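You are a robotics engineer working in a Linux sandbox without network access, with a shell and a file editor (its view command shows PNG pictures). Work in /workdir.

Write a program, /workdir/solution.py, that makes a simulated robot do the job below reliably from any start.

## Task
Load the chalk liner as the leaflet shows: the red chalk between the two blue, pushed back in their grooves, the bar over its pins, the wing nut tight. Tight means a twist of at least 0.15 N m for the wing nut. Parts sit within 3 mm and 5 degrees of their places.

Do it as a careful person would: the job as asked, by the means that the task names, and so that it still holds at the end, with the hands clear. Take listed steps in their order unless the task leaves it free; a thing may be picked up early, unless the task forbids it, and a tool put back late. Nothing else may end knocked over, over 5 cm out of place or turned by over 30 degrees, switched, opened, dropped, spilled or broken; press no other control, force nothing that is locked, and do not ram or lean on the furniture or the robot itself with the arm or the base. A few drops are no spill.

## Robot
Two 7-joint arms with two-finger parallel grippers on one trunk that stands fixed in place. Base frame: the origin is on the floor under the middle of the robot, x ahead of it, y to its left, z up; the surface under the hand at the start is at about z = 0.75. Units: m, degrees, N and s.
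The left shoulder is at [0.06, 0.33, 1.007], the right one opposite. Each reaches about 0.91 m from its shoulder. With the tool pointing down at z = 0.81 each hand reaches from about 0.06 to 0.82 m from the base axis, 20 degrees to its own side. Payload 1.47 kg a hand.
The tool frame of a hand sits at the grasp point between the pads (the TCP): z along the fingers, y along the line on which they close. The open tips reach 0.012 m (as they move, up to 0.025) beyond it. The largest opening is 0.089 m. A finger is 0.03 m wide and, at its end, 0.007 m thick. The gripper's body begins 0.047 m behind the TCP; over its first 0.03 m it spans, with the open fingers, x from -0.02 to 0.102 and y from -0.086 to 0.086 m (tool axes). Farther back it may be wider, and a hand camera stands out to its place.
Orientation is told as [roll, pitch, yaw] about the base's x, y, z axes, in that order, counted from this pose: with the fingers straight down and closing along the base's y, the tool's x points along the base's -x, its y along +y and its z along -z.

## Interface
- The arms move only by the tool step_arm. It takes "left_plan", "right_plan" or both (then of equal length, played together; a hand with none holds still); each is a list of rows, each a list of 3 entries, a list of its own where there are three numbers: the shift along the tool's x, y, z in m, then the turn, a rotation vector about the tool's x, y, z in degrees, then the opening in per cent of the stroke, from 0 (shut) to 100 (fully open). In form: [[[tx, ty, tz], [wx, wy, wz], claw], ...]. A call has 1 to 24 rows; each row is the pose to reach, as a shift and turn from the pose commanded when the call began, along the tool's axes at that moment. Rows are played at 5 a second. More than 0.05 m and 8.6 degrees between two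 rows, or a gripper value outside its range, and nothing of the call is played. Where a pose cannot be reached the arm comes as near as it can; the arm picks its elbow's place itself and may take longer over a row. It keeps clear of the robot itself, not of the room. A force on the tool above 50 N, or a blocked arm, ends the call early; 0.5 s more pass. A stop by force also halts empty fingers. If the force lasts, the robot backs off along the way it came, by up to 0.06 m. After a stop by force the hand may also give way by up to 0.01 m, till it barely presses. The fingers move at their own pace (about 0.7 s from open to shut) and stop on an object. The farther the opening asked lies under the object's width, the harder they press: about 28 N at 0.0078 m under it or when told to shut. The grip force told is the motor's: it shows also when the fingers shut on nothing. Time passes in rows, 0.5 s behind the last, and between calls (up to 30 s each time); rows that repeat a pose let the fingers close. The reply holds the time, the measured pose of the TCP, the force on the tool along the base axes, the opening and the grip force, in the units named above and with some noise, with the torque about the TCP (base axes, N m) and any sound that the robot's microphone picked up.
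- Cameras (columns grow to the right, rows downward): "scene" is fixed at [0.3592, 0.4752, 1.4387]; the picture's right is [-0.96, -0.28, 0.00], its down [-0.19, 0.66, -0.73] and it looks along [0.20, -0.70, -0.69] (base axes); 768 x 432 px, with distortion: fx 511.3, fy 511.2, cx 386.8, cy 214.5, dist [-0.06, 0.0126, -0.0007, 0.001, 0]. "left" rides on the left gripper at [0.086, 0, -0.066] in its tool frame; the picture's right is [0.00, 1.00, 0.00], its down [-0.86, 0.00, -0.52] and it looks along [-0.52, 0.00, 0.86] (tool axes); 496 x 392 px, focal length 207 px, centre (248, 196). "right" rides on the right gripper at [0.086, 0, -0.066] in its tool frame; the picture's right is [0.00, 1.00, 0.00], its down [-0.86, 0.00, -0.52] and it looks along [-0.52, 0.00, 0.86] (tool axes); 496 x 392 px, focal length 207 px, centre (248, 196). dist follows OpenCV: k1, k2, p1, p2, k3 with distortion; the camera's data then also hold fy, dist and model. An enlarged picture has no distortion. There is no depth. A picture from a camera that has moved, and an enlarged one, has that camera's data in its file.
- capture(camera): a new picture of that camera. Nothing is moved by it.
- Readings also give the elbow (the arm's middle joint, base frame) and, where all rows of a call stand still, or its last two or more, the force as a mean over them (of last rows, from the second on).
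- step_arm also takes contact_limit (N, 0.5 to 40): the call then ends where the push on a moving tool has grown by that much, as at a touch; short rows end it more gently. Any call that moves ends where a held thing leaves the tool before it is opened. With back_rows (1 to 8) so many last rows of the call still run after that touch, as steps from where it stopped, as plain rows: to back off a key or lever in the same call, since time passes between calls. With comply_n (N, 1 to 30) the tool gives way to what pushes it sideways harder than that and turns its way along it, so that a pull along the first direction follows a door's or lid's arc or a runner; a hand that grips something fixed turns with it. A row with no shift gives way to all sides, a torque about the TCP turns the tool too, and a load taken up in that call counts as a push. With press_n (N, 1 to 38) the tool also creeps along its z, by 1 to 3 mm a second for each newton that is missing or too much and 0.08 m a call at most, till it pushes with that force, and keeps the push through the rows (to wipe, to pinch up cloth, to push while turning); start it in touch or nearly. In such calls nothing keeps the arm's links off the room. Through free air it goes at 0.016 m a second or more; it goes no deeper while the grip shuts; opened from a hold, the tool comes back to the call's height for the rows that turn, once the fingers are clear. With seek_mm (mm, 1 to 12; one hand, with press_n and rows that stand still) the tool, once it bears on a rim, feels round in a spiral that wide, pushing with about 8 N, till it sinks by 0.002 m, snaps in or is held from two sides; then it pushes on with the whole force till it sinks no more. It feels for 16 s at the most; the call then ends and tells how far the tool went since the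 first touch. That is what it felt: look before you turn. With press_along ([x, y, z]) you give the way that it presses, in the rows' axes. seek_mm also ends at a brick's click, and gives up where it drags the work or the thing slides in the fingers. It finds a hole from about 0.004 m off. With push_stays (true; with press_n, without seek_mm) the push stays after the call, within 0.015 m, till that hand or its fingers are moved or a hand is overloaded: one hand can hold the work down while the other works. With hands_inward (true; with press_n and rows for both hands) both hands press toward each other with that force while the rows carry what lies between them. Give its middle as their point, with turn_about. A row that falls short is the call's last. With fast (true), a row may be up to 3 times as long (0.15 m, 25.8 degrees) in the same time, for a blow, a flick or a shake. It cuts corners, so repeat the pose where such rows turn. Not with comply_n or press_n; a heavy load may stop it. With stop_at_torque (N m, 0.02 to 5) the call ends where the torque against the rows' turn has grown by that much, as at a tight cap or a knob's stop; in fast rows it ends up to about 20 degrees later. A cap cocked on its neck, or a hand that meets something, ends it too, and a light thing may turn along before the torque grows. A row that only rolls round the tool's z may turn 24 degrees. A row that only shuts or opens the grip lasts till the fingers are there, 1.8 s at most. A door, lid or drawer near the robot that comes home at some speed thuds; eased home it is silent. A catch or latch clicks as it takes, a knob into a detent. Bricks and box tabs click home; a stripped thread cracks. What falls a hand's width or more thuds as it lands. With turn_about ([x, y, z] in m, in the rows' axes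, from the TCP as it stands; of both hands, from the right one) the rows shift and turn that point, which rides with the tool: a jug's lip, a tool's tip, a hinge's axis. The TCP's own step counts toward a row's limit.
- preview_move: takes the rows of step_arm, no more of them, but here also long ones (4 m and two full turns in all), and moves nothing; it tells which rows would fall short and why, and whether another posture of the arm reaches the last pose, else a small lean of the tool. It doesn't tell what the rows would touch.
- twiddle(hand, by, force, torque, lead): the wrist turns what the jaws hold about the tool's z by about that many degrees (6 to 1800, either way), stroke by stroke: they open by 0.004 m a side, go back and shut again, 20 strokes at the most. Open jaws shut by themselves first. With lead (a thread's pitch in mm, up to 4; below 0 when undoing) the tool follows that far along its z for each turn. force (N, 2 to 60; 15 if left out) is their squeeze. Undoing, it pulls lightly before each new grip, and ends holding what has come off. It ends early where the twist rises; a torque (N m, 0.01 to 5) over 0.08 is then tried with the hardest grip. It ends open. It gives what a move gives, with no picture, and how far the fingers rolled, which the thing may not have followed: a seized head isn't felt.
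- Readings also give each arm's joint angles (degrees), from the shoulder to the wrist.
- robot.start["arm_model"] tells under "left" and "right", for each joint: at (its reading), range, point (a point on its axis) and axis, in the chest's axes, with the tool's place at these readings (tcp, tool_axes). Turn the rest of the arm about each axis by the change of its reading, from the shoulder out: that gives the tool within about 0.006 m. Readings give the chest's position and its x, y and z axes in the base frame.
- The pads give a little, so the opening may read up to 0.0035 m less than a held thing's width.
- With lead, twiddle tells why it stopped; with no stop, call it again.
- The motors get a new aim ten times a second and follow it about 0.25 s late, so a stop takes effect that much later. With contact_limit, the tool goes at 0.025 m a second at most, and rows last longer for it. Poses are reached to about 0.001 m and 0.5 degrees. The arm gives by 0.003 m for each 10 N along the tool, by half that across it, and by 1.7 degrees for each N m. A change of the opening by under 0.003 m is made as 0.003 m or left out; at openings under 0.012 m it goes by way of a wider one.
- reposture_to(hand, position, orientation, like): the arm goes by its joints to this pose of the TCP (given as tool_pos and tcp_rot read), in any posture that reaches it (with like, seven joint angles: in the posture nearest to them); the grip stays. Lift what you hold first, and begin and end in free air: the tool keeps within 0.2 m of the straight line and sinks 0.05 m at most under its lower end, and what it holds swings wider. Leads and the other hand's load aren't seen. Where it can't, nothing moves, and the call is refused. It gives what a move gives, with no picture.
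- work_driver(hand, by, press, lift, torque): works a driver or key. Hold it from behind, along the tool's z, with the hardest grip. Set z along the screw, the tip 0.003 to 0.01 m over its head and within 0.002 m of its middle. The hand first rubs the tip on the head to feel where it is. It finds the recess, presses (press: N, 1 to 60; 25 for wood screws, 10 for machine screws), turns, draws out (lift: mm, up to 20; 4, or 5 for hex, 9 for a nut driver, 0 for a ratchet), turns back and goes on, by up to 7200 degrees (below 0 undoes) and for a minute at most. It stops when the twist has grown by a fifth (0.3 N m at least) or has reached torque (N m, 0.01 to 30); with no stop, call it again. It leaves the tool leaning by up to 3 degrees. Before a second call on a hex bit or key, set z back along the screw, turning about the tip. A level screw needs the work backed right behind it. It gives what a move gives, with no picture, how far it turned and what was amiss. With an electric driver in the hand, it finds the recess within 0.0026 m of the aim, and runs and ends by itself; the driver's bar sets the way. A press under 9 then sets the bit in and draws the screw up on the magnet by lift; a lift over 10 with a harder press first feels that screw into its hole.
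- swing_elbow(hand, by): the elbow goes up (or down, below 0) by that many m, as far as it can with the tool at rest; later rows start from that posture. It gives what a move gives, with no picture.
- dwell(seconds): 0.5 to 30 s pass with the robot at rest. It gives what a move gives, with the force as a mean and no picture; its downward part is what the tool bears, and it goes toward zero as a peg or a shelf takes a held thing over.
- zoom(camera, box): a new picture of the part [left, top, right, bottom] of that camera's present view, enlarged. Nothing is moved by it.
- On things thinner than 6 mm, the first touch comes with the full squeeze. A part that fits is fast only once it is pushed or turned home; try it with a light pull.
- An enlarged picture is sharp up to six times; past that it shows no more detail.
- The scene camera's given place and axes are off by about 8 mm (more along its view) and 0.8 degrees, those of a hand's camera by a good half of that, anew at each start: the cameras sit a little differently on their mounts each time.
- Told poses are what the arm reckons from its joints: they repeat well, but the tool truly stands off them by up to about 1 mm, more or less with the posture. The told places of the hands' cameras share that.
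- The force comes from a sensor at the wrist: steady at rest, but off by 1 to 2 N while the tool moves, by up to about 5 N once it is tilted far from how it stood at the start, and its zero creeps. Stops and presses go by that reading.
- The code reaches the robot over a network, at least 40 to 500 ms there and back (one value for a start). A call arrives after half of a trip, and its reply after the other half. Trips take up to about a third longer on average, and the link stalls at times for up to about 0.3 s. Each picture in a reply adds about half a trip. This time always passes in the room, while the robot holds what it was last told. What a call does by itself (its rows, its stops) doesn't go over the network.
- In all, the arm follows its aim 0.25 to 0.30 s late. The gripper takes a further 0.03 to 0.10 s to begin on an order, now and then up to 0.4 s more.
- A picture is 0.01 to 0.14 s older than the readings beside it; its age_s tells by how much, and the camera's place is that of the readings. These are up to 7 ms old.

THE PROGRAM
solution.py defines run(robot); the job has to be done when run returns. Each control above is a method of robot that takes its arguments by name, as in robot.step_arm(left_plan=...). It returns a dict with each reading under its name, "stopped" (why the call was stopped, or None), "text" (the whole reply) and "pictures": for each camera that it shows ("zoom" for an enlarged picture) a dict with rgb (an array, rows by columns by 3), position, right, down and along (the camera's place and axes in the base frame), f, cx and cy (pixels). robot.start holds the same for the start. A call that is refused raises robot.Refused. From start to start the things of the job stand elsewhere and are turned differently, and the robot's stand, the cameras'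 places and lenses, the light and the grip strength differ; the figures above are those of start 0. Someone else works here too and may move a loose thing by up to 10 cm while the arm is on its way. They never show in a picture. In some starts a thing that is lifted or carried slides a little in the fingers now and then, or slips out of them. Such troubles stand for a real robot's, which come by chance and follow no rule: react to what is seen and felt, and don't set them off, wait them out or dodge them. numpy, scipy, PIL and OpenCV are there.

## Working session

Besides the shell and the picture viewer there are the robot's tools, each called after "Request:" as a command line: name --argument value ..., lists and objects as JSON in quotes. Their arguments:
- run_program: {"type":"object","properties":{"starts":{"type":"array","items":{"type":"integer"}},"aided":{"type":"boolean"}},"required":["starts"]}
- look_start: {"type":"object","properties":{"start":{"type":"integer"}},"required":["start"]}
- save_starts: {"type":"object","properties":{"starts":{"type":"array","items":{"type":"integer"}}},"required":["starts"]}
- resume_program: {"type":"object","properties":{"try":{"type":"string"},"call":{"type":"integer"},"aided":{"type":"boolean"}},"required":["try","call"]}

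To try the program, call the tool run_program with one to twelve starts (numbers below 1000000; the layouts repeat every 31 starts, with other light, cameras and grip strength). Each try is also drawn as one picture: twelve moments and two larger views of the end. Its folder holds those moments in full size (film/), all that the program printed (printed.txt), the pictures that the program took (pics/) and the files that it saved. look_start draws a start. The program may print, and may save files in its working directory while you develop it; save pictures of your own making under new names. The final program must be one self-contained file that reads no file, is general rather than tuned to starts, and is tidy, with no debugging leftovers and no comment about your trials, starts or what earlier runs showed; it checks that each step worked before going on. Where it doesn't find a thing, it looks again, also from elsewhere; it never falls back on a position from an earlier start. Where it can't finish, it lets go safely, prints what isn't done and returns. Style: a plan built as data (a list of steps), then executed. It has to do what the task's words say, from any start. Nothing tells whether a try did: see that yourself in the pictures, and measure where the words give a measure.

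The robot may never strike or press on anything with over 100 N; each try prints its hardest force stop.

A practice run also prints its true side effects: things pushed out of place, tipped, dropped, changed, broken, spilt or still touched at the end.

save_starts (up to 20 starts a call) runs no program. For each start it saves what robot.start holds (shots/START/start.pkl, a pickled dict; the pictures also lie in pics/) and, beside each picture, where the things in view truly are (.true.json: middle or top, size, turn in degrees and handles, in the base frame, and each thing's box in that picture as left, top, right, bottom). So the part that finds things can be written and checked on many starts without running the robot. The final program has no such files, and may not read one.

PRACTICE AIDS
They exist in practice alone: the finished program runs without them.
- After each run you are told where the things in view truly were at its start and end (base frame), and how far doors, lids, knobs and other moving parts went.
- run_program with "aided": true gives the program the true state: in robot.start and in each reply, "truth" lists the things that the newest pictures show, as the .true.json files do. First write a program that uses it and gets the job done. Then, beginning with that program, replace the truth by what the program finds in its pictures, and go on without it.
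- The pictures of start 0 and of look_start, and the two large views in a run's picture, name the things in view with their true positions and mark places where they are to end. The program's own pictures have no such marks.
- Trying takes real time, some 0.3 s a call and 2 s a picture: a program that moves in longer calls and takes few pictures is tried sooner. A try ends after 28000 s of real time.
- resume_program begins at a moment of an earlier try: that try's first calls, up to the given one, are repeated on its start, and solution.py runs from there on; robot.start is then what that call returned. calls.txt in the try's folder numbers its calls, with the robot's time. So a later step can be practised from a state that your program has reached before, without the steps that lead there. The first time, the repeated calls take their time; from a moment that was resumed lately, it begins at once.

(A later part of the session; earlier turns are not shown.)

Request:
run_program --starts '[74,75,76,77,78,79,80,81,82,83]'

```text
start 74: the program ran to its end; ended at 746 s after 509 calls; force stops 0; side effects: none; picture: runs/078_start74/film.png
truly, at the start (base frame, m): blue chalk middle [0.676, -0.235, 0.775], turned -90.0 degrees; red chalk middle [0.631, -0.235, 0.775], turned -90.0 degrees; blue chalk middle [0.721, -0.235, 0.775], turned -90.0 degrees; clamp bar middle [0.67, 0.17, 0.774], turned 180.0 degrees; wing nut middle [0.765, 0.17, 0.771], turned -90.0 degrees
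truly, at the end (base frame, m): blue chalk middle [0.678, -0.073, 0.778], turned 75.0 degrees; red chalk middle [0.645, -0.064, 0.778], turned 76.0 degrees; blue chalk middle [0.611, -0.055, 0.778], turned 76.0 degrees; clamp bar middle [0.654, -0.025, 0.787], turned 165.0 degrees; wing nut middle [0.657, -0.016, 0.8], turned 37.0 degrees; index card middle [0.76, 0.37, 0.751], turned -87.0 degrees
truly, parts that move: cleaning drawer slides from 0 (shut) to 270 (open) mm: 0 at the start, 0 to 0 on the way, 0 at the end; stationery drawer slides from 0 (shut) to 270 (open) mm: 0 at the start, 0 to 0 on the way, 0 at the end; white-clipped folder cover turns from 0 (shut) to 182 (open) degrees: -0 at the start, -0 to -0 on the way, -0 at the end; navy folder cover turns from 0 (shut) to 182 (open) degrees: -0 at the start, -0 to -0 on the way, -0 at the end
done: the board found
done: the left hand calibrated
done: the right hand calibrated
done: the holder found and clear
  setback: the holder is no longer where it was
done: the holder found and clear
done: a blue chalk back in the far groove
done: the red chalk back in the middle groove
  setback: the right hand was stopped: stopped in row 8 (right hand): the held thing left the tool; the commanded pose is now the measured one
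done: the holder found and clear
done: a blue chalk back in the far groove
done: the red chalk back in the middle groove
done: a blue chalk back in the near groove
done: the bar over its pins
done: the chalks still right back
done: the wing nut on its thread
done: the chalks not shaken out
done: the wing nut run down
done: the chalks right back before they are clamped
done: the wing nut tight
done: every part seen in its place
done: the hands clear

start 75: the program ran to its end; ended at 671 s after 484 calls; force stops 0; side effects: none; picture: runs/078_start75/film.png
truly, at the start (base frame, m): blue chalk middle [0.676, -0.185, 0.775], turned -90.0 degrees; red chalk middle [0.631, -0.185, 0.775], turned -90.0 degrees; blue chalk middle [0.721, -0.185, 0.775], turned -90.0 degrees; clamp bar middle [0.67, 0.22, 0.774], turned 180.0 degrees; wing nut middle [0.765, 0.22, 0.771], turned -90.0 degrees; liner holder middle [0.675, 0.042, 0.781], turned 180.0 degrees; stationery drawer middle [0.464, 0.1, 0.637], slid to 0.0 (shut 0.0, open 0.27); liner parts board middle [0.695, 0.02, 0.764], turned -90.0 degrees
truly, at the end (base frame, m): blue chalk middle [0.714, -0.043, 0.778], turned 90.0 degrees; red chalk middle [0.679, -0.043, 0.778], turned 90.0 degrees; blue chalk middle [0.645, -0.043, 0.778], turned 90.0 degrees; clamp bar middle [0.679, -0.004, 0.787], turned 180.0 degrees; wing nut middle [0.68, 0.006, 0.8], turned 45.0 degrees; index card middle [0.76, 0.42, 0.751], turned -87.0 degrees
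truly, parts that move: stationery drawer slides from 0 (shut) to 270 (open) mm: 0 at the start, 0 to 0 on the way, 0 at the end; white-clipped folder cover turns from 0 (shut) to 182 (open) degrees: -0 at the start, -0 to -0 on the way, -0 at the end; manila folder cover turns from 0 (shut) to 182 (open) degrees: -0 at the start, -0 to -0 on the way, -0 at the end; navy folder cover turns from 0 (shut) to 182 (open) degrees: -0 at the start, -0 to -0 on the way, -0 at the end
done: the board found
done: the left hand calibrated
done: the right hand calibrated
done: the holder found and clear
done: a blue chalk back in the far groove
done: the red chalk back in the middle groove
done: a blue chalk back in the near groove
  setback: the bar does not come up
done: the holder found and clear
done: a blue chalk back in the far groove
done: the red chalk back in the middle groove
done: a blue chalk back in the near groove
done: the bar over its pins
done: the chalks still right back
done: the wing nut on its thread
done: the chalks not shaken out
done: the wing nut run down
done: the chalks right back before they are clamped
done: the wing nut tight
done: every part seen in its place
done: the hands clear

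start 76: the program ran to its end; ended at 808 s after 570 calls; force stops 0; side effects: none; picture: runs/078_start76/film.png
truly, at the start (base frame, m): blue chalk middle [0.726, -0.335, 0.775], turned -90.0 degrees; red chalk middle [0.681, -0.335, 0.775], turned -90.0 degrees; blue chalk middle [0.771, -0.335, 0.775], turned -90.0 degrees; clamp bar middle [0.72, 0.07, 0.774], turned 180.0 degrees; wing nut middle [0.825, 0.058, 0.768], turned 71.0 degrees; liner holder middle [0.725, -0.108, 0.781], turned 180.0 degrees; liner parts board middle [0.745, -0.13, 0.764], turned -90.0 degrees; stationery drawer middle [0.514, -0.05, 0.637], slid to 0.0 (shut 0.0, open 0.27); index card middle [0.81, 0.27, 0.751], turned -87.0 degrees
truly, at the end (base frame, m): blue chalk middle [0.699, -0.193, 0.778], turned 96.0 degrees; red chalk middle [0.733, -0.189, 0.778], turned 96.0 degrees; blue chalk middle [0.768, -0.186, 0.778], turned 95.0 degrees; clamp bar middle [0.729, -0.15, 0.787], turned -175.0 degrees; wing nut middle [0.728, -0.14, 0.8], turned 113.0 degrees
truly, parts that move: stationery drawer slides from 0 (shut) to 270 (open) mm: 0 at the start, 0 to 0 on the way, 0 at the end; white-clipped folder cover turns from 0 (shut) to 182 (open) degrees: -0 at the start, -0 to -0 on the way, -0 at the end; manila folder cover turns from 0 (shut) to 182 (open) degrees: -0 at the start, -0 to -0 on the way, -0 at the end; navy folder cover turns from 0 (shut) to 182 (open) degrees: -0 at the start, -0 to -0 on the way, -0 at the end
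done: the board found
done: the left hand calibrated
done: the right hand calibrated
done: the holder found and clear
done: a blue chalk back in the far groove
done: the red chalk back in the middle groove
done: a blue chalk back in the near groove
done: the bar over its pins
done: the chalks still right back
  setback: the left hand was stopped: stopped in row 7 (left hand): the held thing left the tool; the commanded pose is now the measured one
done: the holder found and clear
done: a blue chalk back in the far groove
done: the red chalk back in the middle groove
done: a blue chalk back in the near groove
done: the bar over its pins
done: the chalks still right back
done: the wing nut on its thread
done: the chalks not shaken out
done: the wing nut run down
done: the chalks right back before they are clamped
done: the wing nut tight
done: every part seen in its place
done: the hands clear

start 77: the program ran to its end; ended at 669 s after 425 calls; force stops 0; side effects: none; picture: runs/078_start77/film.png
truly, at the start (base frame, m): blue chalk middle [0.676, -0.185, 0.775], turned -90.0 degrees; red chalk middle [0.631, -0.185, 0.775], turned -90.0 degrees; blue chalk middle [0.721, -0.185, 0.775], turned -90.0 degrees; clamp bar middle [0.67, 0.22, 0.774], turned -180.0 degrees; wing nut middle [0.765, 0.22, 0.771], turned -90.0 degrees
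truly, at the end (base frame, m): blue chalk middle [0.645, -0.046, 0.778], turned 95.0 degrees; red chalk middle [0.68, -0.043, 0.778], turned 95.0 degrees; blue chalk middle [0.714, -0.04, 0.778], turned 95.0 degrees; clamp bar middle [0.677, -0.003, 0.787], turned -175.0 degrees; wing nut middle [0.676, 0.006, 0.8], turned 50.0 degrees; index card middle [0.76, 0.42, 0.751], turned -87.0 degrees
truly, parts that move: cleaning drawer slides from 0 (shut) to 270 (open) mm: 0 at the start, 0 to 0 on the way, 0 at the end; stationery drawer slides from 0 (shut) to 270 (open) mm: 0 at the start, 0 to 0 on the way, 0 at the end; white-clipped folder cover turns from 0 (shut) to 182 (open) degrees: -0 at the start, -0 to -0 on the way, -0 at the end; manila folder cover turns from 0 (shut) to 182 (open) degrees: -0 at the start, -0 to -0 on the way, -0 at the end; navy folder cover turns from 0 (shut) to 182 (open) degrees: -0 at the start, -0 to -0 on the way, -0 at the end
done: the board found
done: the left hand calibrated
done: the right hand calibrated
done: the holder found and clear
done: a blue chalk back in the far groove
done: the red chalk back in the middle groove
done: a blue chalk back in the near groove
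done: the bar over its pins
done: the chalks still right back
done: the wing nut on its thread
done: the chalks not shaken out
done: the wing nut run down
done: the chalks right back before they are clamped
done: the wing nut tight
done: every part seen in its place
done: the hands clear

start 78: the program ran to its end; ended at 765 s after 503 calls; force stops 0; side effects: none; picture: runs/078_start78/film.png
truly, at the start (base frame, m): blue chalk middle [0.626, -0.185, 0.775], turned -90.0 degrees; red chalk middle [0.581, -0.185, 0.775], turned -90.0 degrees; blue chalk middle [0.671, -0.185, 0.775], turned -90.0 degrees; clamp bar middle [0.62, 0.22, 0.774], turned 180.0 degrees; wing nut middle [0.732, 0.215, 0.768], turned -109.0 degrees; liner holder middle [0.625, 0.042, 0.781], turned 180.0 degrees; liner parts board middle [0.645, 0.02, 0.764], turned -90.0 degrees; stationery drawer middle [0.414, 0.1, 0.637], slid to 0.0 (shut 0.0, open 0.27)
truly, at the end (base frame, m): blue chalk middle [0.598, -0.044, 0.778], turned 90.0 degrees; red chalk middle [0.632, -0.044, 0.778], turned 89.0 degrees; blue chalk middle [0.667, -0.044, 0.778], turned 89.0 degrees; clamp bar middle [0.632, -0.004, 0.787], turned -180.0 degrees; wing nut middle [0.632, 0.005, 0.8], turned -135.0 degrees; index card middle [0.71, 0.42, 0.751], turned -87.0 degrees; manila folder cover middle [0.776, -0.471, 0.759], turned to -0.0 degrees (shut 0.0, open 182.0); navy folder cover middle [0.777, -0.498, 0.754], turned to -0.0 degrees (shut 0.0, open 182.0); white-clipped folder cover middle [0.789, -0.458, 0.766], turned to -0.0 degrees (shut 0.0, open 182.0); navy folder middle [0.782, -0.485, 0.752], turned -97.0 degrees; white-clipped folder middle [0.795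, -0.445, 0.763], turned -98.0 degrees; rubber stamp middle [0.81, 0.43, 0.789], turned -85.0 degrees
truly, parts that move: stationery drawer slides from 0 (shut) to 270 (open) mm: 0 at the start, 0 to 0 on the way, 0 at the end; manila folder cover turns from 0 (shut) to 182 (open) degrees: -0 at the start, -0 to -0 on the way, -0 at the end; navy folder cover turns from 0 (shut) to 182 (open) degrees: -0 at the start, -0 to -0 on the way, -0 at the end; white-clipped folder cover turns from 0 (shut) to 182 (open) degrees: -0 at the start, -0 to -0 on the way, -0 at the end; cleaning drawer slides from 0 (shut) to 270 (open) mm: 0 at the start, 0 to 0 on the way, 0 at the end
done: the board found
done: the left hand calibrated
done: the right hand calibrated
done: the holder found and clear
  setback: the right hand was stopped: stopped in row 10 (right hand): the held thing left the tool; the commanded pose is now the measured one
done: the holder found and clear
done: a blue chalk back in the far groove
done: the red chalk back in the middle groove
done: a blue chalk back in the near groove
done: the bar over its pins
done: the chalks still right back
done: the wing nut on its thread
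done: the chalks not shaken out
done: the wing nut run down
done: the chalks right back before they are clamped
done: the wing nut tight
done: every part seen in its place
done: the hands clear

start 79: the program ran to its end; ended at 644 s after 486 calls; force stops 0; side effects: none; picture: runs/078_start79/film.png
truly, at the start (base frame, m): blue chalk middle [0.626, -0.235, 0.775], turned -90.0 degrees; red chalk middle [0.581, -0.235, 0.775], turned -90.0 degrees; blue chalk middle [0.671, -0.235, 0.775], turned -90.0 degrees; clamp bar middle [0.62, 0.17, 0.774], turned 180.0 degrees; wing nut middle [0.715, 0.185, 0.768], turned 97.0 degrees; liner holder middle [0.625, -0.008, 0.781], turned 180.0 degrees; liner parts board middle [0.645, -0.03, 0.764], turned -90.0 degrees; stationery drawer middle [0.414, 0.05, 0.637], slid to 0.0 (shut 0.0, open 0.27)
truly, at the end (base frame, m): blue chalk middle [0.612, -0.092, 0.778], turned 100.0 degrees; red chalk middle [0.646, -0.085, 0.778], turned 100.0 degrees; blue chalk middle [0.68, -0.079, 0.778], turned 100.0 degrees; clamp bar middle [0.639, -0.047, 0.787], turned -170.0 degrees; wing nut middle [0.637, -0.037, 0.8], turned -143.0 degrees; manila folder cover middle [0.776, -0.521, 0.759], turned to -0.0 degrees (shut 0.0, open 182.0); white-clipped folder cover middle [0.789, -0.508, 0.766], turned to -0.0 degrees (shut 0.0, open 182.0); navy folder cover middle [0.777, -0.548, 0.754], turned to -0.0 degrees (shut 0.0, open 182.0); navy folder middle [0.782, -0.535, 0.752], turned -97.0 degrees; white-clipped folder middle [0.795, -0.495, 0.763], turned -98.0 degrees; cleaning drawer middle [0.413, -0.75, 0.637], slid to 0.0 (shut 0.0, open 0.27)
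truly, parts that move: stationery drawer slides from 0 (shut) to 270 (open) mm: 0 at the start, 0 to 0 on the way, 0 at the end; manila folder cover turns from 0 (shut) to 182 (open) degrees: -0 at the start, -0 to -0 on the way, -0 at the end; white-clipped folder cover turns from 0 (shut) to 182 (open) degrees: -0 at the start, -0 to -0 on the way, -0 at the end; navy folder cover turns from 0 (shut) to 182 (open) degrees: -0 at the start, -0 to -0 on the way, -0 at the end; cleaning drawer slides from 0 (shut) to 270 (open) mm: 0 at the start, 0 to 0 on the way, 0 at the end
done: the board found
done: the left hand calibrated
done: the right hand calibrated
done: the holder found and clear
done: a blue chalk back in the far groove
done: the red chalk back in the middle groove
done: a blue chalk back in the near groove
done: the bar over its pins
done: the chalks still right back
done: the wing nut on its thread
done: the chalks not shaken out
done: the wing nut run down
done: the chalks right back before they are clamped
done: the wing nut tight
done: every part seen in its place
done: the hands clear

start 80: the program ran to its end; ended at 1410 s after 1056 calls; force stops 0; side effects: pressed on desk with the arm or base; picture: runs/078_start80/film.png
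truly, at the start (base frame, m): blue chalk middle [0.626, -0.285, 0.775], turned -90.0 degrees; red chalk middle [0.581, -0.285, 0.775], turned -90.0 degrees; blue chalk middle [0.671, -0.285, 0.775], turned -90.0 degrees; clamp bar middle [0.62, 0.12, 0.774], turned 180.0 degrees; wing nut middle [0.7, 0.139, 0.768], turned -72.0 degrees; liner holder middle [0.625, -0.058, 0.781], turned 180.0 degrees; liner parts board middle [0.645, -0.08, 0.764], turned -90.0 degrees; stationery drawer middle [0.414, 0.0, 0.637], slid to 0.0 (shut 0.0, open 0.27); index card middle [0.71, 0.32, 0.751], turned -87.0 degrees
truly, at the end (base frame, m): blue chalk middle [0.603, -0.147, 0.778], turned 96.0 degrees; red chalk middle [0.638, -0.144, 0.778], turned 96.0 degrees; blue chalk middle [0.673, -0.14, 0.778], turned 96.0 degrees; clamp bar middle [0.634, -0.104, 0.787], turned -174.0 degrees; wing nut middle [0.633, -0.095, 0.8], turned 42.0 degrees; manila folder cover middle [0.776, -0.571, 0.759], turned to -0.0 degrees (shut 0.0, open 182.0); white-clipped folder cover middle [0.789, -0.558, 0.766], turned to -0.0 degrees (shut 0.0, open 182.0); navy folder cover middle [0.777, -0.598, 0.754], turned to -0.0 degrees (shut 0.0, open 182.0); navy folder middle [0.782, -0.585, 0.752], turned -97.0 degrees; white-clipped folder middle [0.795, -0.545, 0.763], turned -98.0 degrees
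truly, parts that move: stationery drawer slides from 0 (shut) to 270 (open) mm: 0 at the start, 0 to 0 on the way, 0 at the end; manila folder cover turns from 0 (shut) to 182 (open) degrees: -0 at the start, -0 to -0 on the way, -0 at the end; white-clipped folder cover turns from 0 (shut) to 182 (open) degrees: -0 at the start, -0 to -0 on the way, -0 at the end; navy folder cover turns from 0 (shut) to 182 (open) degrees: -0 at the start, -0 to -0 on the way, -0 at the end
ar groove
done: the red chalk back in the middle groove
done: a blue chalk back in the near groove
done: the bar over its pins
done: the chalks still right back
  setback: the left hand was stopped: stopped in row 1 (left hand): the held thing left the tool; the commanded pose is now the measured one
done: the holder found and clear
done: a blue chalk back in the far groove
done: the red chalk back in the middle groove
done: a blue chalk back in the near groove
done: the bar over its pins
done: the chalks still right back
  setback: the left hand was stopped: stopped in row 2 (left hand): the held thing left the tool; the commanded pose is now the measured one
done: the holder found and clear
done: a blue chalk back in the far groove
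done: the red chalk back in the middle groove
done: a blue chalk back in the near groove
done: the bar over its pins
done: the chalks still right back
  setback: the left hand was stopped: stopped in row 6 (left hand): the held thing left the tool; the commanded pose is now the measured one
done: the holder found and clear
done: a blue chalk back in the far groove
done: the red chalk back in the middle groove
done: a blue chalk back in the near groove
done: the bar over its pins
done: the chalks still right back
  setback: the wing nut is no longer where it was
done: the holder found and clear
done: a blue chalk back in the far groove
done: the red chalk back in the middle groove
done: a blue chalk back in the near groove
done: the bar over its pins
done: the chalks still right back
  setback: the left hand was stopped: stopped in row 2 (left hand): the held thing left the tool; the commanded pose is now the measured one
done: the holder found and clear
done: a blue chalk back in the far groove
done: the red chalk back in the middle groove
done: a blue chalk back in the near groove
done: the bar over its pins
done: the chalks still right back
  setback: the left hand was stopped: stopped in row 11 (left hand): the held thing left the tool; the commanded pose is now the measured one
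done: the holder found and clear
done: a blue chalk back in the far groove
done: the red chalk back in the middle groove
done: a blue chalk back in the near groove
done: the bar over its pins
done: the chalks still right back
done: the wing nut on its thread
done: the chalks not shaken out
done: the wing nut run down
done: the chalks right back before they are clamped
done: the wing nut tight
done: every part seen in its place
done: the hands clear

start 81: the program ran to its end; ended at 692 s after 416 calls; force stops 0; side effects: none; picture: runs/078_start81/film.png
truly, at the start (base frame, m): blue chalk middle [0.626, -0.235, 0.775], turned -90.0 degrees; red chalk middle [0.581, -0.235, 0.775], turned -90.0 degrees; blue chalk middle [0.671, -0.235, 0.775], turned -90.0 degrees; clamp bar middle [0.62, 0.17, 0.774], turned -180.0 degrees; wing nut middle [0.715, 0.17, 0.771], turned -90.0 degrees; liner holder middle [0.625, -0.008, 0.781], turned -180.0 degrees; manila folder middle [0.78, -0.508, 0.757], turned -97.0 degrees; white-clipped folder middle [0.796, -0.495, 0.763], turned -98.0 degrees; white-clipped folder cover middle [0.789, -0.507, 0.766], turned to -0.0 degrees (shut 0.0, open 182.0); liner parts board middle [0.645, -0.03, 0.764], turned -90.0 degrees; manila folder cover middle [0.776, -0.52, 0.759], turned to -0.0 degrees (shut 0.0, open 182.0); navy folder middle [0.782, -0.535, 0.752], turned -97.0 degrees; stationery drawer middle [0.414, 0.05, 0.637], slid to 0.0 (shut 0.0, open 0.27); navy folder cover middle [0.777, -0.548, 0.754], turned to -0.0 degrees (shut 0.0, open 182.0); index card middle [0.71, 0.37, 0.751], turned -87.0 degrees
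truly, at the end (base frame, m): blue chalk middle [0.601, -0.092, 0.778], turned 95.0 degrees; red chalk middle [0.636, -0.088, 0.778], turned 96.0 degrees; blue chalk middle [0.67, -0.085, 0.778], turned 95.0 degrees; clamp bar middle [0.631, -0.049, 0.787], turned -174.0 degrees; wing nut middle [0.63, -0.039, 0.8], turned 39.0 degrees; index card middle [0.71, 0.37, 0.751], turned -87.0 degrees; manila folder cover middle [0.776, -0.52, 0.759], turned to -0.0 degrees (shut 0.0, open 182.0); manila folder middle [0.78, -0.508, 0.757], turned -97.0 degrees; white-clipped folder cover middle [0.789, -0.507, 0.766], turned to -0.0 degrees (shut 0.0, open 182.0); navy folder cover middle [0.777, -0.548, 0.754], turned to -0.0 degrees (shut 0.0, open 182.0); navy folder middle [0.782, -0.535, 0.752], turned -97.0 degrees; white-clipped folder middle [0.796, -0.495, 0.763], turned -98.0 degrees; rubber stamp middle [0.81, 0.38, 0.789], turned -85.0 degrees
truly, parts that move: white-clipped folder cover turns from 0 (shut) to 182 (open) degrees: -0 at the start, -0 to -0 on the way, -0 at the end; manila folder cover turns from 0 (shut) to 182 (open) degrees: -0 at the start, -0 to -0 on the way, -0 at the end; stationery drawer slides from 0 (shut) to 270 (open) mm: 0 at the start, 0 to 0 on the way, 0 at the end; navy folder cover turns from 0 (shut) to 182 (open) degrees: -0 at the start, -0 to -0 on the way, -0 at the end
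done: the board found
done: the left hand calibrated
done: the right hand calibrated
done: the holder found and clear
done: a blue chalk back in the far groove
done: the red chalk back in the middle groove
done: a blue chalk back in the near groove
done: the bar over its pins
done: the chalks still right back
done: the wing nut on its thread
done: the chalks not shaken out
done: the wing nut run down
done: the chalks right back before they are clamped
done: the wing nut tight
done: every part seen in its place
done: the hands clear

start 82: the program ran to its end; ended at 600 s after 420 calls; force stops 0; side effects: none; picture: runs/078_start82/film.png
truly, at the start (base frame, m): blue chalk middle [0.626, -0.135, 0.775], turned -90.0 degrees; red chalk middle [0.581, -0.135, 0.775], turned -90.0 degrees; blue chalk middle [0.671, -0.135, 0.775], turned -90.0 degrees; clamp bar middle [0.62, 0.27, 0.774], turned 180.0 degrees; wing nut middle [0.715, 0.27, 0.771], turned -90.0 degrees; liner holder middle [0.625, 0.092, 0.781], turned 180.0 degrees; liner parts board middle [0.645, 0.07, 0.764], turned -90.0 degrees; stationery drawer middle [0.414, 0.15, 0.637], slid to 0.0 (shut 0.0, open 0.27)
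truly, at the end (base frame, m): blue chalk middle [0.666, 0.011, 0.778], turned 91.0 degrees; red chalk middle [0.63, 0.011, 0.778], turned 91.0 degrees; blue chalk middle [0.595, 0.01, 0.778], turned 91.0 degrees; clamp bar middle [0.63, 0.05, 0.787], turned -179.0 degrees; wing nut middle [0.63, 0.06, 0.8], turned 48.0 degrees; index card middle [0.71, 0.47, 0.751], turned -87.0 degrees; navy folder cover middle [0.777, -0.448, 0.754], turned to -0.0 degrees (shut 0.0, open 182.0); manila folder cover middle [0.776, -0.421, 0.759], turned to -0.0 degrees (shut 0.0, open 182.0); white-clipped folder cover middle [0.789, -0.408, 0.766], turned to -0.0 degrees (shut 0.0, open 182.0); navy folder middle [0.782, -0.435, 0.752], turned -97.0 degrees; rubber stamp middle [0.81, 0.48, 0.789], turned -85.0 degrees; white-clipped folder middle [0.795, -0.395, 0.763], turned -98.0 degrees
truly, parts that move: stationery drawer slides from 0 (shut) to 270 (open) mm: 0 at the start, 0 to 0 on the way, 0 at the end; navy folder cover turns from 0 (shut) to 182 (open) degrees: -0 at the start, -0 to -0 on the way, -0 at the end; manila folder cover turns from 0 (shut) to 182 (open) degrees: -0 at the start, -0 to -0 on the way, -0 at the end; white-clipped folder cover turns from 0 (shut) to 182 (open) degrees: -0 at the start, -0 to -0 on the way, -0 at the end
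done: the board found
done: the left hand calibrated
done: the right hand calibrated
done: the holder found and clear
done: a blue chalk back in the far groove
done: the red chalk back in the middle groove
done: a blue chalk back in the near groove
done: the bar over its pins
done: the chalks still right back
done: the wing nut on its thread
done: the chalks not shaken out
done: the wing nut run down
done: the chalks right back before they are clamped
done: the wing nut tight
done: every part seen in its place
done: the hands clear

start 83: the program ran to its end; ended at 793 s after 496 calls; force stops 0; side effects: none; picture: runs/078_start83/film.png
truly, at the start (base frame, m): blue chalk middle [0.726, -0.335, 0.775], turned -90.0 degrees; red chalk middle [0.681, -0.335, 0.775], turned -90.0 degrees; blue chalk middle [0.771, -0.335, 0.775], turned -90.0 degrees; clamp bar middle [0.72, 0.07, 0.774], turned 180.0 degrees; wing nut middle [0.815, 0.07, 0.771], turned -90.0 degrees
truly, at the end (base frame, m): blue chalk middle [0.699, -0.187, 0.778], turned 93.0 degrees; red chalk middle [0.733, -0.186, 0.778], turned 93.0 degrees; blue chalk middle [0.768, -0.184, 0.778], turned 93.0 degrees; clamp bar middle [0.731, -0.146, 0.787], turned -177.0 degrees; wing nut middle [0.731, -0.136, 0.8], turned 109.0 degrees
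truly, parts that move: stationery drawer slides from 0 (shut) to 270 (open) mm: 0 at the start, 0 to 0 on the way, 0 at the end; white-clipped folder cover turns from 0 (shut) to 182 (open) degrees: -0 at the start, -0 to -0 on the way, -0 at the end; manila folder cover turns from 0 (shut) to 182 (open) degrees: -0 at the start, -0 to -0 on the way, -0 at the end; navy folder cover turns from 0 (shut) to 182 (open) degrees: -0 at the start, -0 to -0 on the way, -0 at the end
done: the board found
done: the left hand calibrated
done: the right hand calibrated
done: the holder found and clear
done: a blue chalk back in the far groove
done: the red chalk back in the middle groove
done: a blue chalk back in the near groove
done: the bar over its pins
done: the chalks still right back
done: the wing nut on its thread
done: the chalks not shaken out
done: the wing nut run down
done: the chalks right back before they are clamped
done: the wing nut tight
done: every part seen in its place
done: the hands clear
```

```bash
cd /workdir; cat runs/078_start80/printed.txt | grep -v "^done" ; ls runs/078_start80 runs/078_start80/film; ls runs/078_start80/pics | wc -l; ls runs/078_start80/pics | head -5; cat runs/078_start80/pics/$(ls runs/078_start80/pics | grep json | sed -n 100p); grep -n reposture runs/078_start80/calls.txt | tr '\n' ';'
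```

```text
  setback: the right hand was stopped: stopped in row 12 (right hand): the held thing left the tool; the commanded pose is now the measured one
  setback: the right hand was stopped: stopped in row 12 (right hand): the held thing left the tool; the commanded pose is now the measured one
  setback: the left hand was stopped: stopped in row 4 (left hand): the held thing left the tool; the commanded pose is now the measured one
  setback: the left hand was stopped: stopped in row 1 (left hand): the held thing left the tool; the commanded pose is now the measured one
  setback: the left hand was stopped: stopped in row 2 (left hand): the held thing left the tool; the commanded pose is now the measured one
  setback: the left hand was stopped: stopped in row 6 (left hand): the held thing left the tool; the commanded pose is now the measured one
  setback: the wing nut is no longer where it was
  setback: the left hand was stopped: stopped in row 2 (left hand): the held thing left the tool; the commanded pose is now the measured one
  setback: the left hand was stopped: stopped in row 11 (left hand): the held thing left the tool; the commanded pose is now the measured one
runs/078_start80:
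calls.txt
film
film.png
pics
printed.txt
solution.py

runs/078_start80/film:
00_0s.png
01_41s.png
02_117s.png
03_165s.png
04_232s.png
05_323s.png
06_502s.png
07_686s.png
08_847s.png
09_990s.png
10_1232s.png
11_1410s.png
642
000_left.json
000_left.png
000_right.json
000_right.png
000_scene.json
{"position": [0.5374, -0.0942, 0.8996], "right": [0.0122, 0.9999, -0.0102], "down": [0.8577, -0.0052, 0.5141], "along": [0.514, -0.015, -0.8576], "f": 500.3, "cx": 257.7, "cy": 118.6, "age_s": 0.031}3:3 11.3 s reposture_to;5:5 18.4 s reposture_to;31:31 87.8 s reposture_to;525:525 741.3 s reposture_to;1056:1056 1409.7 s reposture_to;
```

View /workdir/runs/078_start80/film.png

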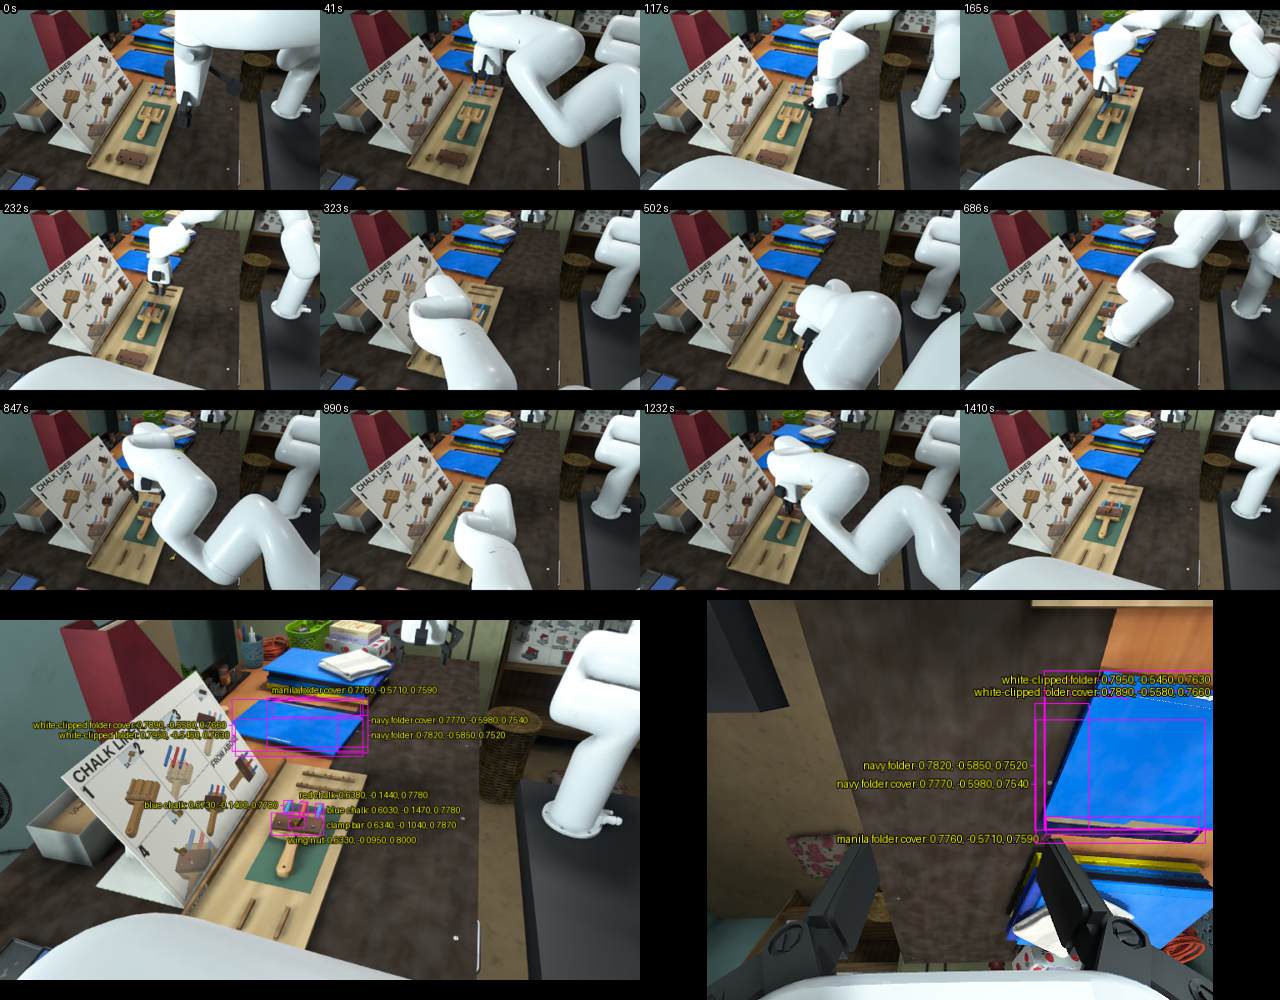

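```bash
cd /workdir; md5sum solution.py; wc -l solution.py dev/src/*.py; ls runs/078_start80 | head -30; wc -l runs/078_start80/calls.txt; tail -50 runs/078_start80/printed.txt
```

```text
a11b6280202a557dd00abed871c9f065  solution.py
  2172 solution.py
   299 dev/src/a_geom.py
   167 dev/src/b_hand.py
   290 dev/src/c_view.py
   233 dev/src/d_parts.py
   279 dev/src/e_cell.py
   424 dev/src/f_handle.py
   423 dev/src/g_steps.py
    57 dev/src/z_plan.py
  4344 total
calls.txt
film
film.png
pics
printed.txt
solution.py
1056 runs/078_start80/calls.txt
done: the chalks still right back
  setback: the left hand was stopped: stopped in row 1 (left hand): the held thing left the tool; the commanded pose is now the measured one
done: the holder found and clear
done: a blue chalk back in the far groove
done: the red chalk back in the middle groove
done: a blue chalk back in the near groove
done: the bar over its pins
done: the chalks still right back
  setback: the left hand was stopped: stopped in row 2 (left hand): the held thing left the tool; the commanded pose is now the measured one
done: the holder found and clear
done: a blue chalk back in the far groove
done: the red chalk back in the middle groove
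done: a blue chalk back in the near groove
done: the bar over its pins
done: the chalks still right back
  setback: the left hand was stopped: stopped in row 6 (left hand): the held thing left the tool; the commanded pose is now the measured one
done: the holder found and clear
done: a blue chalk back in the far groove
done: the red chalk back in the middle groove
done: a blue chalk back in the near groove
done: the bar over its pins
done: the chalks still right back
  setback: the wing nut is no longer where it was
done: the holder found and clear
done: a blue chalk back in the far groove
done: the red chalk back in the middle groove
done: a blue chalk back in the near groove
done: the bar over its pins
done: the chalks still right back
  setback: the left hand was stopped: stopped in row 2 (left hand): the held thing left the tool; the commanded pose is now the measured one
done: the holder found and clear
done: a blue chalk back in the far groove
done: the red chalk back in the middle groove
done: a blue chalk back in the near groove
done: the bar over its pins
done: the chalks still right back
  setback: the left hand was stopped: stopped in row 11 (left hand): the held thing left the tool; the commanded pose is now the measured one
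done: the holder found and clear
done: a blue chalk back in the far groove
done: the red chalk back in the middle groove
done: a blue chalk back in the near groove
done: the bar over its pins
done: the chalks still right back
done: the wing nut on its thread
done: the chalks not shaken out
done: the wing nut run down
done: the chalks right back before they are clamped
done: the wing nut tight
done: every part seen in its place
done: the hands clear
```

```bash
cd /workdir; cat dev/src/b_hand.py
```

```text
# --------------------------------------------------------------------------------- motion

ROOMY_POSTURE = [-85, 45, 85, 115, -40, 75, -60]      # elbow outward, all joints far from their ends


class Hand:
    """One arm: its last readings, moves to poses in the base frame, and its camera."""

    def __init__(self, robot, side):
        self.robot, self.side = robot, side
        self.sense = 1 if side == "right" else -1
        model = robot.start["arm_model"][side]
        points = np.array(model["point"])
        self.shoulder = points[0] + robot.start["chest position"]
        self.length = norm(points[3] - points[1]) + norm(points[4] - points[3])
        wrist = np.array(model["tool_axes"]) @ (np.array(model["tcp"]) - points[5])
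        self.wrist_aside, self.wrist_back = norm(wrist[:2]), wrist[2]
        self.mount = np.eye(4)      # the camera's true pose in its told frame
        self.balance = np.ones(3)   # the factors on its red, green and blue that undo its colour cast
        self.read(robot.start)
        self.asked = min(self.opening, STROKE)

    def read(self, reply):
        def reading(name):
            return reply[f"{self.side}_{name}"]
        axes = Rotation.from_euler("xyz", reading("tcp_rot"), degrees=True).as_matrix()
        self.pose = frame(reading("tool_pos"), axes) @ DOWN
        self.force = np.array(reply.get(f"{self.side}_mean force", reading("contact_force")))
        self.opening, self.squeeze = reading("width"), reading("gripper_force")
        self.joints = reading("joint angles")
        self.wrist = self.sense * self.joints[6]
        self.stopped = reply.get("stopped")

    @property
    def place(self):
        return self.pose[:3, 3]

    @property
    def holding(self):
        return self.squeeze > 2.5 and self.opening > max(self.asked + 0.5 * MM, 1.2 * MM)

    @property
    def cramped(self):
        """Whether the arm has drifted into a posture in which a joint may run into its end."""
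        return self.joints[1] < 0 or self.joints[5] < 10 or max(abs(self.joints[k]) for k in (0, 2, 4)) > 145

    def spare_reach(self, pose):
        """How much farther the arm could stretch at this pose of the tool."""
        way = pose[:3, :3].T @ (pose[:3, 3] - self.shoulder) - self.wrist_back * Z
        return self.length - np.hypot(norm(way[:2]) - self.wrist_aside, way[2])

    def wrist_at(self, pose):
        """Roughly the last joint's angle at this pose; it grows with a turn about the tool's z."""
        outward = unit((pose[:3, 3] - self.shoulder) * LEVEL)
        return wrap(15 * self.sense - azimuth(pose[:3, :3].T @ rot(swing(-Z, pose[:3, 2])) @ outward))

    def can(self, pose):
        """Whether the arm takes this pose with ease, and with its wrist well above the tool."""
        way = pose[:3, 3] - self.shoulder
        return (self.spare_reach(pose) > 7 * MM and norm(way[:2]) > 0.25
                and abs(self.wrist_at(pose)) < 155 and unit(way[:2]) @ pose[:2, 2] < 0.72)

    def drawn_in(self, pose, spare=15 * MM):
        """The pose, brought toward the shoulder as far as it lies out of reach."""
        for _ in range(100):
            if self.spare_reach(pose) >= spare:
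                break
            pose = frame(5 * MM * unit((self.shoulder - pose[:3, 3]) * LEVEL)) @ pose
        return pose

    def call(self, control, **arguments):
        try:
            self.read(control(**arguments))
        except self.robot.Refused as refusal:
            raise Setback(f"a move was refused: {refusal}") from refusal
        return self.stopped

    def play(self, rows, **options):
        """Plays rows of (shift, turn) in the tool's axes; tells why it stopped early, if it did."""
        claw = float(np.clip(100 * self.asked / STROKE, 0, 100))
        plan = [[[float(v) for v in way], [float(v) for v in angle], claw] for way, angle in rows]
        return self.call(self.robot.step_arm, **{f"{self.side}_plan": plan}, **options)

    def reposture(self, goal):
        angles = Rotation.from_matrix((goal @ DOWN)[:3, :3]).as_euler("xyz", degrees=True)
        self.call(self.robot.reposture_to, hand=self.side, position=goal[:3, 3].tolist(),
                  orientation=angles.tolist(), like=ROOMY_POSTURE)

    def rest(self, rows=3, **options):
        return self.play([(np.zeros(3), np.zeros(3))] * rows, **options)

    def jaws(self, opening):
        self.asked = opening
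        self.rest(1)

    def spin(self, angle, step=20.0, **options):
        """Rolls the tool about its own z, which is clockwise from above when it points down."""
        count = max(1, int(np.ceil(abs(angle) / step)))
        return self.play([(np.zeros(3), Z * angle * (k + 1) / count) for k in range(count)], **options)

    def ease(self):
        """Takes back a downward push, which is stored in the arm's give."""
        for _ in range(3):
            if self.force[2] > 3.5:
                self.play([(-Z * GIVE * (self.force[2] - 1) * share, np.zeros(3)) for share in (0.5, 1, 1)])

    def route(self, start, goal, step, wrist=None):
        """Poses on the straight way, rolling the way round that keeps the wrist inside its range."""
        lean = swing(start[:3, 2], goal[:3, 2])
        roll = rotvec((rot(lean) @ start[:3, :3]).T @ goal[:3, :3])[2]
        way = goal[:3, 3] - start[:3, 3]

        def on_the_way(t, roll):
            return frame(start[:3, 3] + way * t, rot(lean * t) @ start[:3, :3] @ rot(Z * roll * t))

        wrist = self.wrist_at(start) if wrist is None else wrist
        wrist += wrap(self.wrist_at(on_the_way(1, 0)) - self.wrist_at(start))
        if abs(roll) > 10 or abs(wrist + roll) > 200:
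            roll += 360 * round((self.wrist_at(goal) - wrist - roll) / 360)
        count = int(max(1, np.ceil(norm(way) / step), np.ceil(np.hypot(norm(lean), roll) / 8)))
        return [on_the_way(k / count, roll) for k in range(1, count + 1)]

    def move(self, goal, step=0.04, **options):
        poses = self.route(self.pose, goal, step, self.wrist)
        for part in np.array_split(poses, int(np.ceil(len(poses) / 22))):
            if self.play([(pose[:3, 3], rotvec(pose)) for pose in inv(self.pose) @ part], **options):
                break
        return self.stopped

    def off(self, goal):
        """The distance and the angle between the tool and a pose."""
        return norm(goal[:3, 3] - self.place), norm(rotvec(inv(self.pose) @ goal))

    def go(self, goal, within=2 * MM, step=0.04):
        """A move through free air that has to arrive."""
        for attempt in range(3):
            if self.move(goal, step):
                raise Setback(f"the {self.side} hand was stopped: {self.stopped}")
            distance, angle = self.off(goal)
            if distance < within * (1 + attempt) and angle < within / MM + attempt:
                return
        if distance > 4 * MM or angle > 3:
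            raise Setback(f"the {self.side} hand falls short of its pose")

    def feel(self, goal, force, step=3 * MM):
        """Moves slowly toward a pose; tells whether it was stopped on the way."""
        return bool(self.move(goal, step, contact_limit=force))

    def picture(self):
        return self._view(self.robot.capture(camera=self.side)["pictures"][self.side])

    def close_up(self, points):
        """An enlarged picture that just holds these points."""
        whole = self.robot.start["pictures"][self.side]
        size = np.array(whole["rgb"].shape[1::-1], float)
        seen = apply(inv(self.pose @ CAMERA @ self.mount), points)
        pixels = seen[:, :2] / seen[:, 2:].clip(min=0.01) * whole["f"] + (whole["cx"], whole["cy"])
        low, high = pixels.min(axis=0).clip(0, size), pixels.max(axis=0).clip(0, size)
        half = size / 2 * np.clip(((high - low) / size).max(), 1 / 5.5, 1)
        middle = ((low + high) / 2).clip(half, size - half)
        corners = [int(round(v)) for v in (*(middle - half), *(middle + half))]
        return self._view(self.robot.zoom(camera=self.side, box=corners)["pictures"]["zoom"])

    def _view(self, picture):
        return View(picture, self.mount, self.opening, self.balance)
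```

```bash
cd /workdir; ls runs/078_start80/pics | head -5; ls runs/078_start80/pics | wc -l; cat runs/078_start80/pics/$(ls runs/078_start80/pics | grep json | sed -n 5p); sed -n 1,12p runs/078_start80/calls.txt; head -40 runs/078_start80/printed.txt
```

```text
000_left.json
000_left.png
000_right.json
000_right.png
000_scene.json
642
{"position": [0.5937, -0.1667, 0.9993], "right": [-0.9993, -0.0379, 0.0009], "down": [-0.0319, 0.8551, 0.5176], "along": [-0.0204, 0.5171, -0.8557], "f": 206.8, "cx": 248.0, "cy": 196.0, "age_s": 0.045}1 4.2 s step_arm
2 8.2 s step_arm
3 11.3 s reposture_to
4 14.4 s step_arm
5 18.4 s reposture_to
6 22.6 s step_arm
7 23.7 s step_arm
8 23.8 s capture
9 25.6 s step_arm
10 26.7 s step_arm
11 26.8 s capture
12 28.6 s step_arm
done: the board found
done: the left hand calibrated
done: the right hand calibrated
done: the holder found and clear
  setback: the right hand was stopped: stopped in row 12 (right hand): the held thing left the tool; the commanded pose is now the measured one
done: the holder found and clear
done: a blue chalk back in the far groove
done: the red chalk back in the middle groove
  setback: the right hand was stopped: stopped in row 12 (right hand): the held thing left the tool; the commanded pose is now the measured one
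done: the holder found and clear
done: a blue chalk back in the far groove
done: the red chalk back in the middle groove
done: a blue chalk back in the near groove
done: the bar over its pins
done: the chalks still right back
  setback: the left hand was stopped: stopped in row 4 (left hand): the held thing left the tool; the commanded pose is now the measured one
done: the holder found and clear
done: a blue chalk back in the far groove
done: the red chalk back in the middle groove
done: a blue chalk back in the near groove
done: the bar over its pins
done: the chalks still right back
  setback: the left hand was stopped: stopped in row 1 (left hand): the held thing left the tool; the commanded pose is now the measured one
done: the holder found and clear
done: a blue chalk back in the far groove
done: the red chalk back in the middle groove
done: a blue chalk back in the near groove
done: the bar over its pins
done: the chalks still right back
  setback: the left hand was stopped: stopped in row 2 (left hand): the held thing left the tool; the commanded pose is now the measured one
done: the holder found and clear
done: a blue chalk back in the far groove
done: the red chalk back in the middle groove
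done: a blue chalk back in the near groove
done: the bar over its pins
done: the chalks still right back
  setback: the left hand was stopped: stopped in row 6 (left hand): the held thing left the tool; the commanded pose is now the measured one
done: the holder found and clear
done: a blue chalk back in the far groove
done: the red chalk back in the middle groove
```

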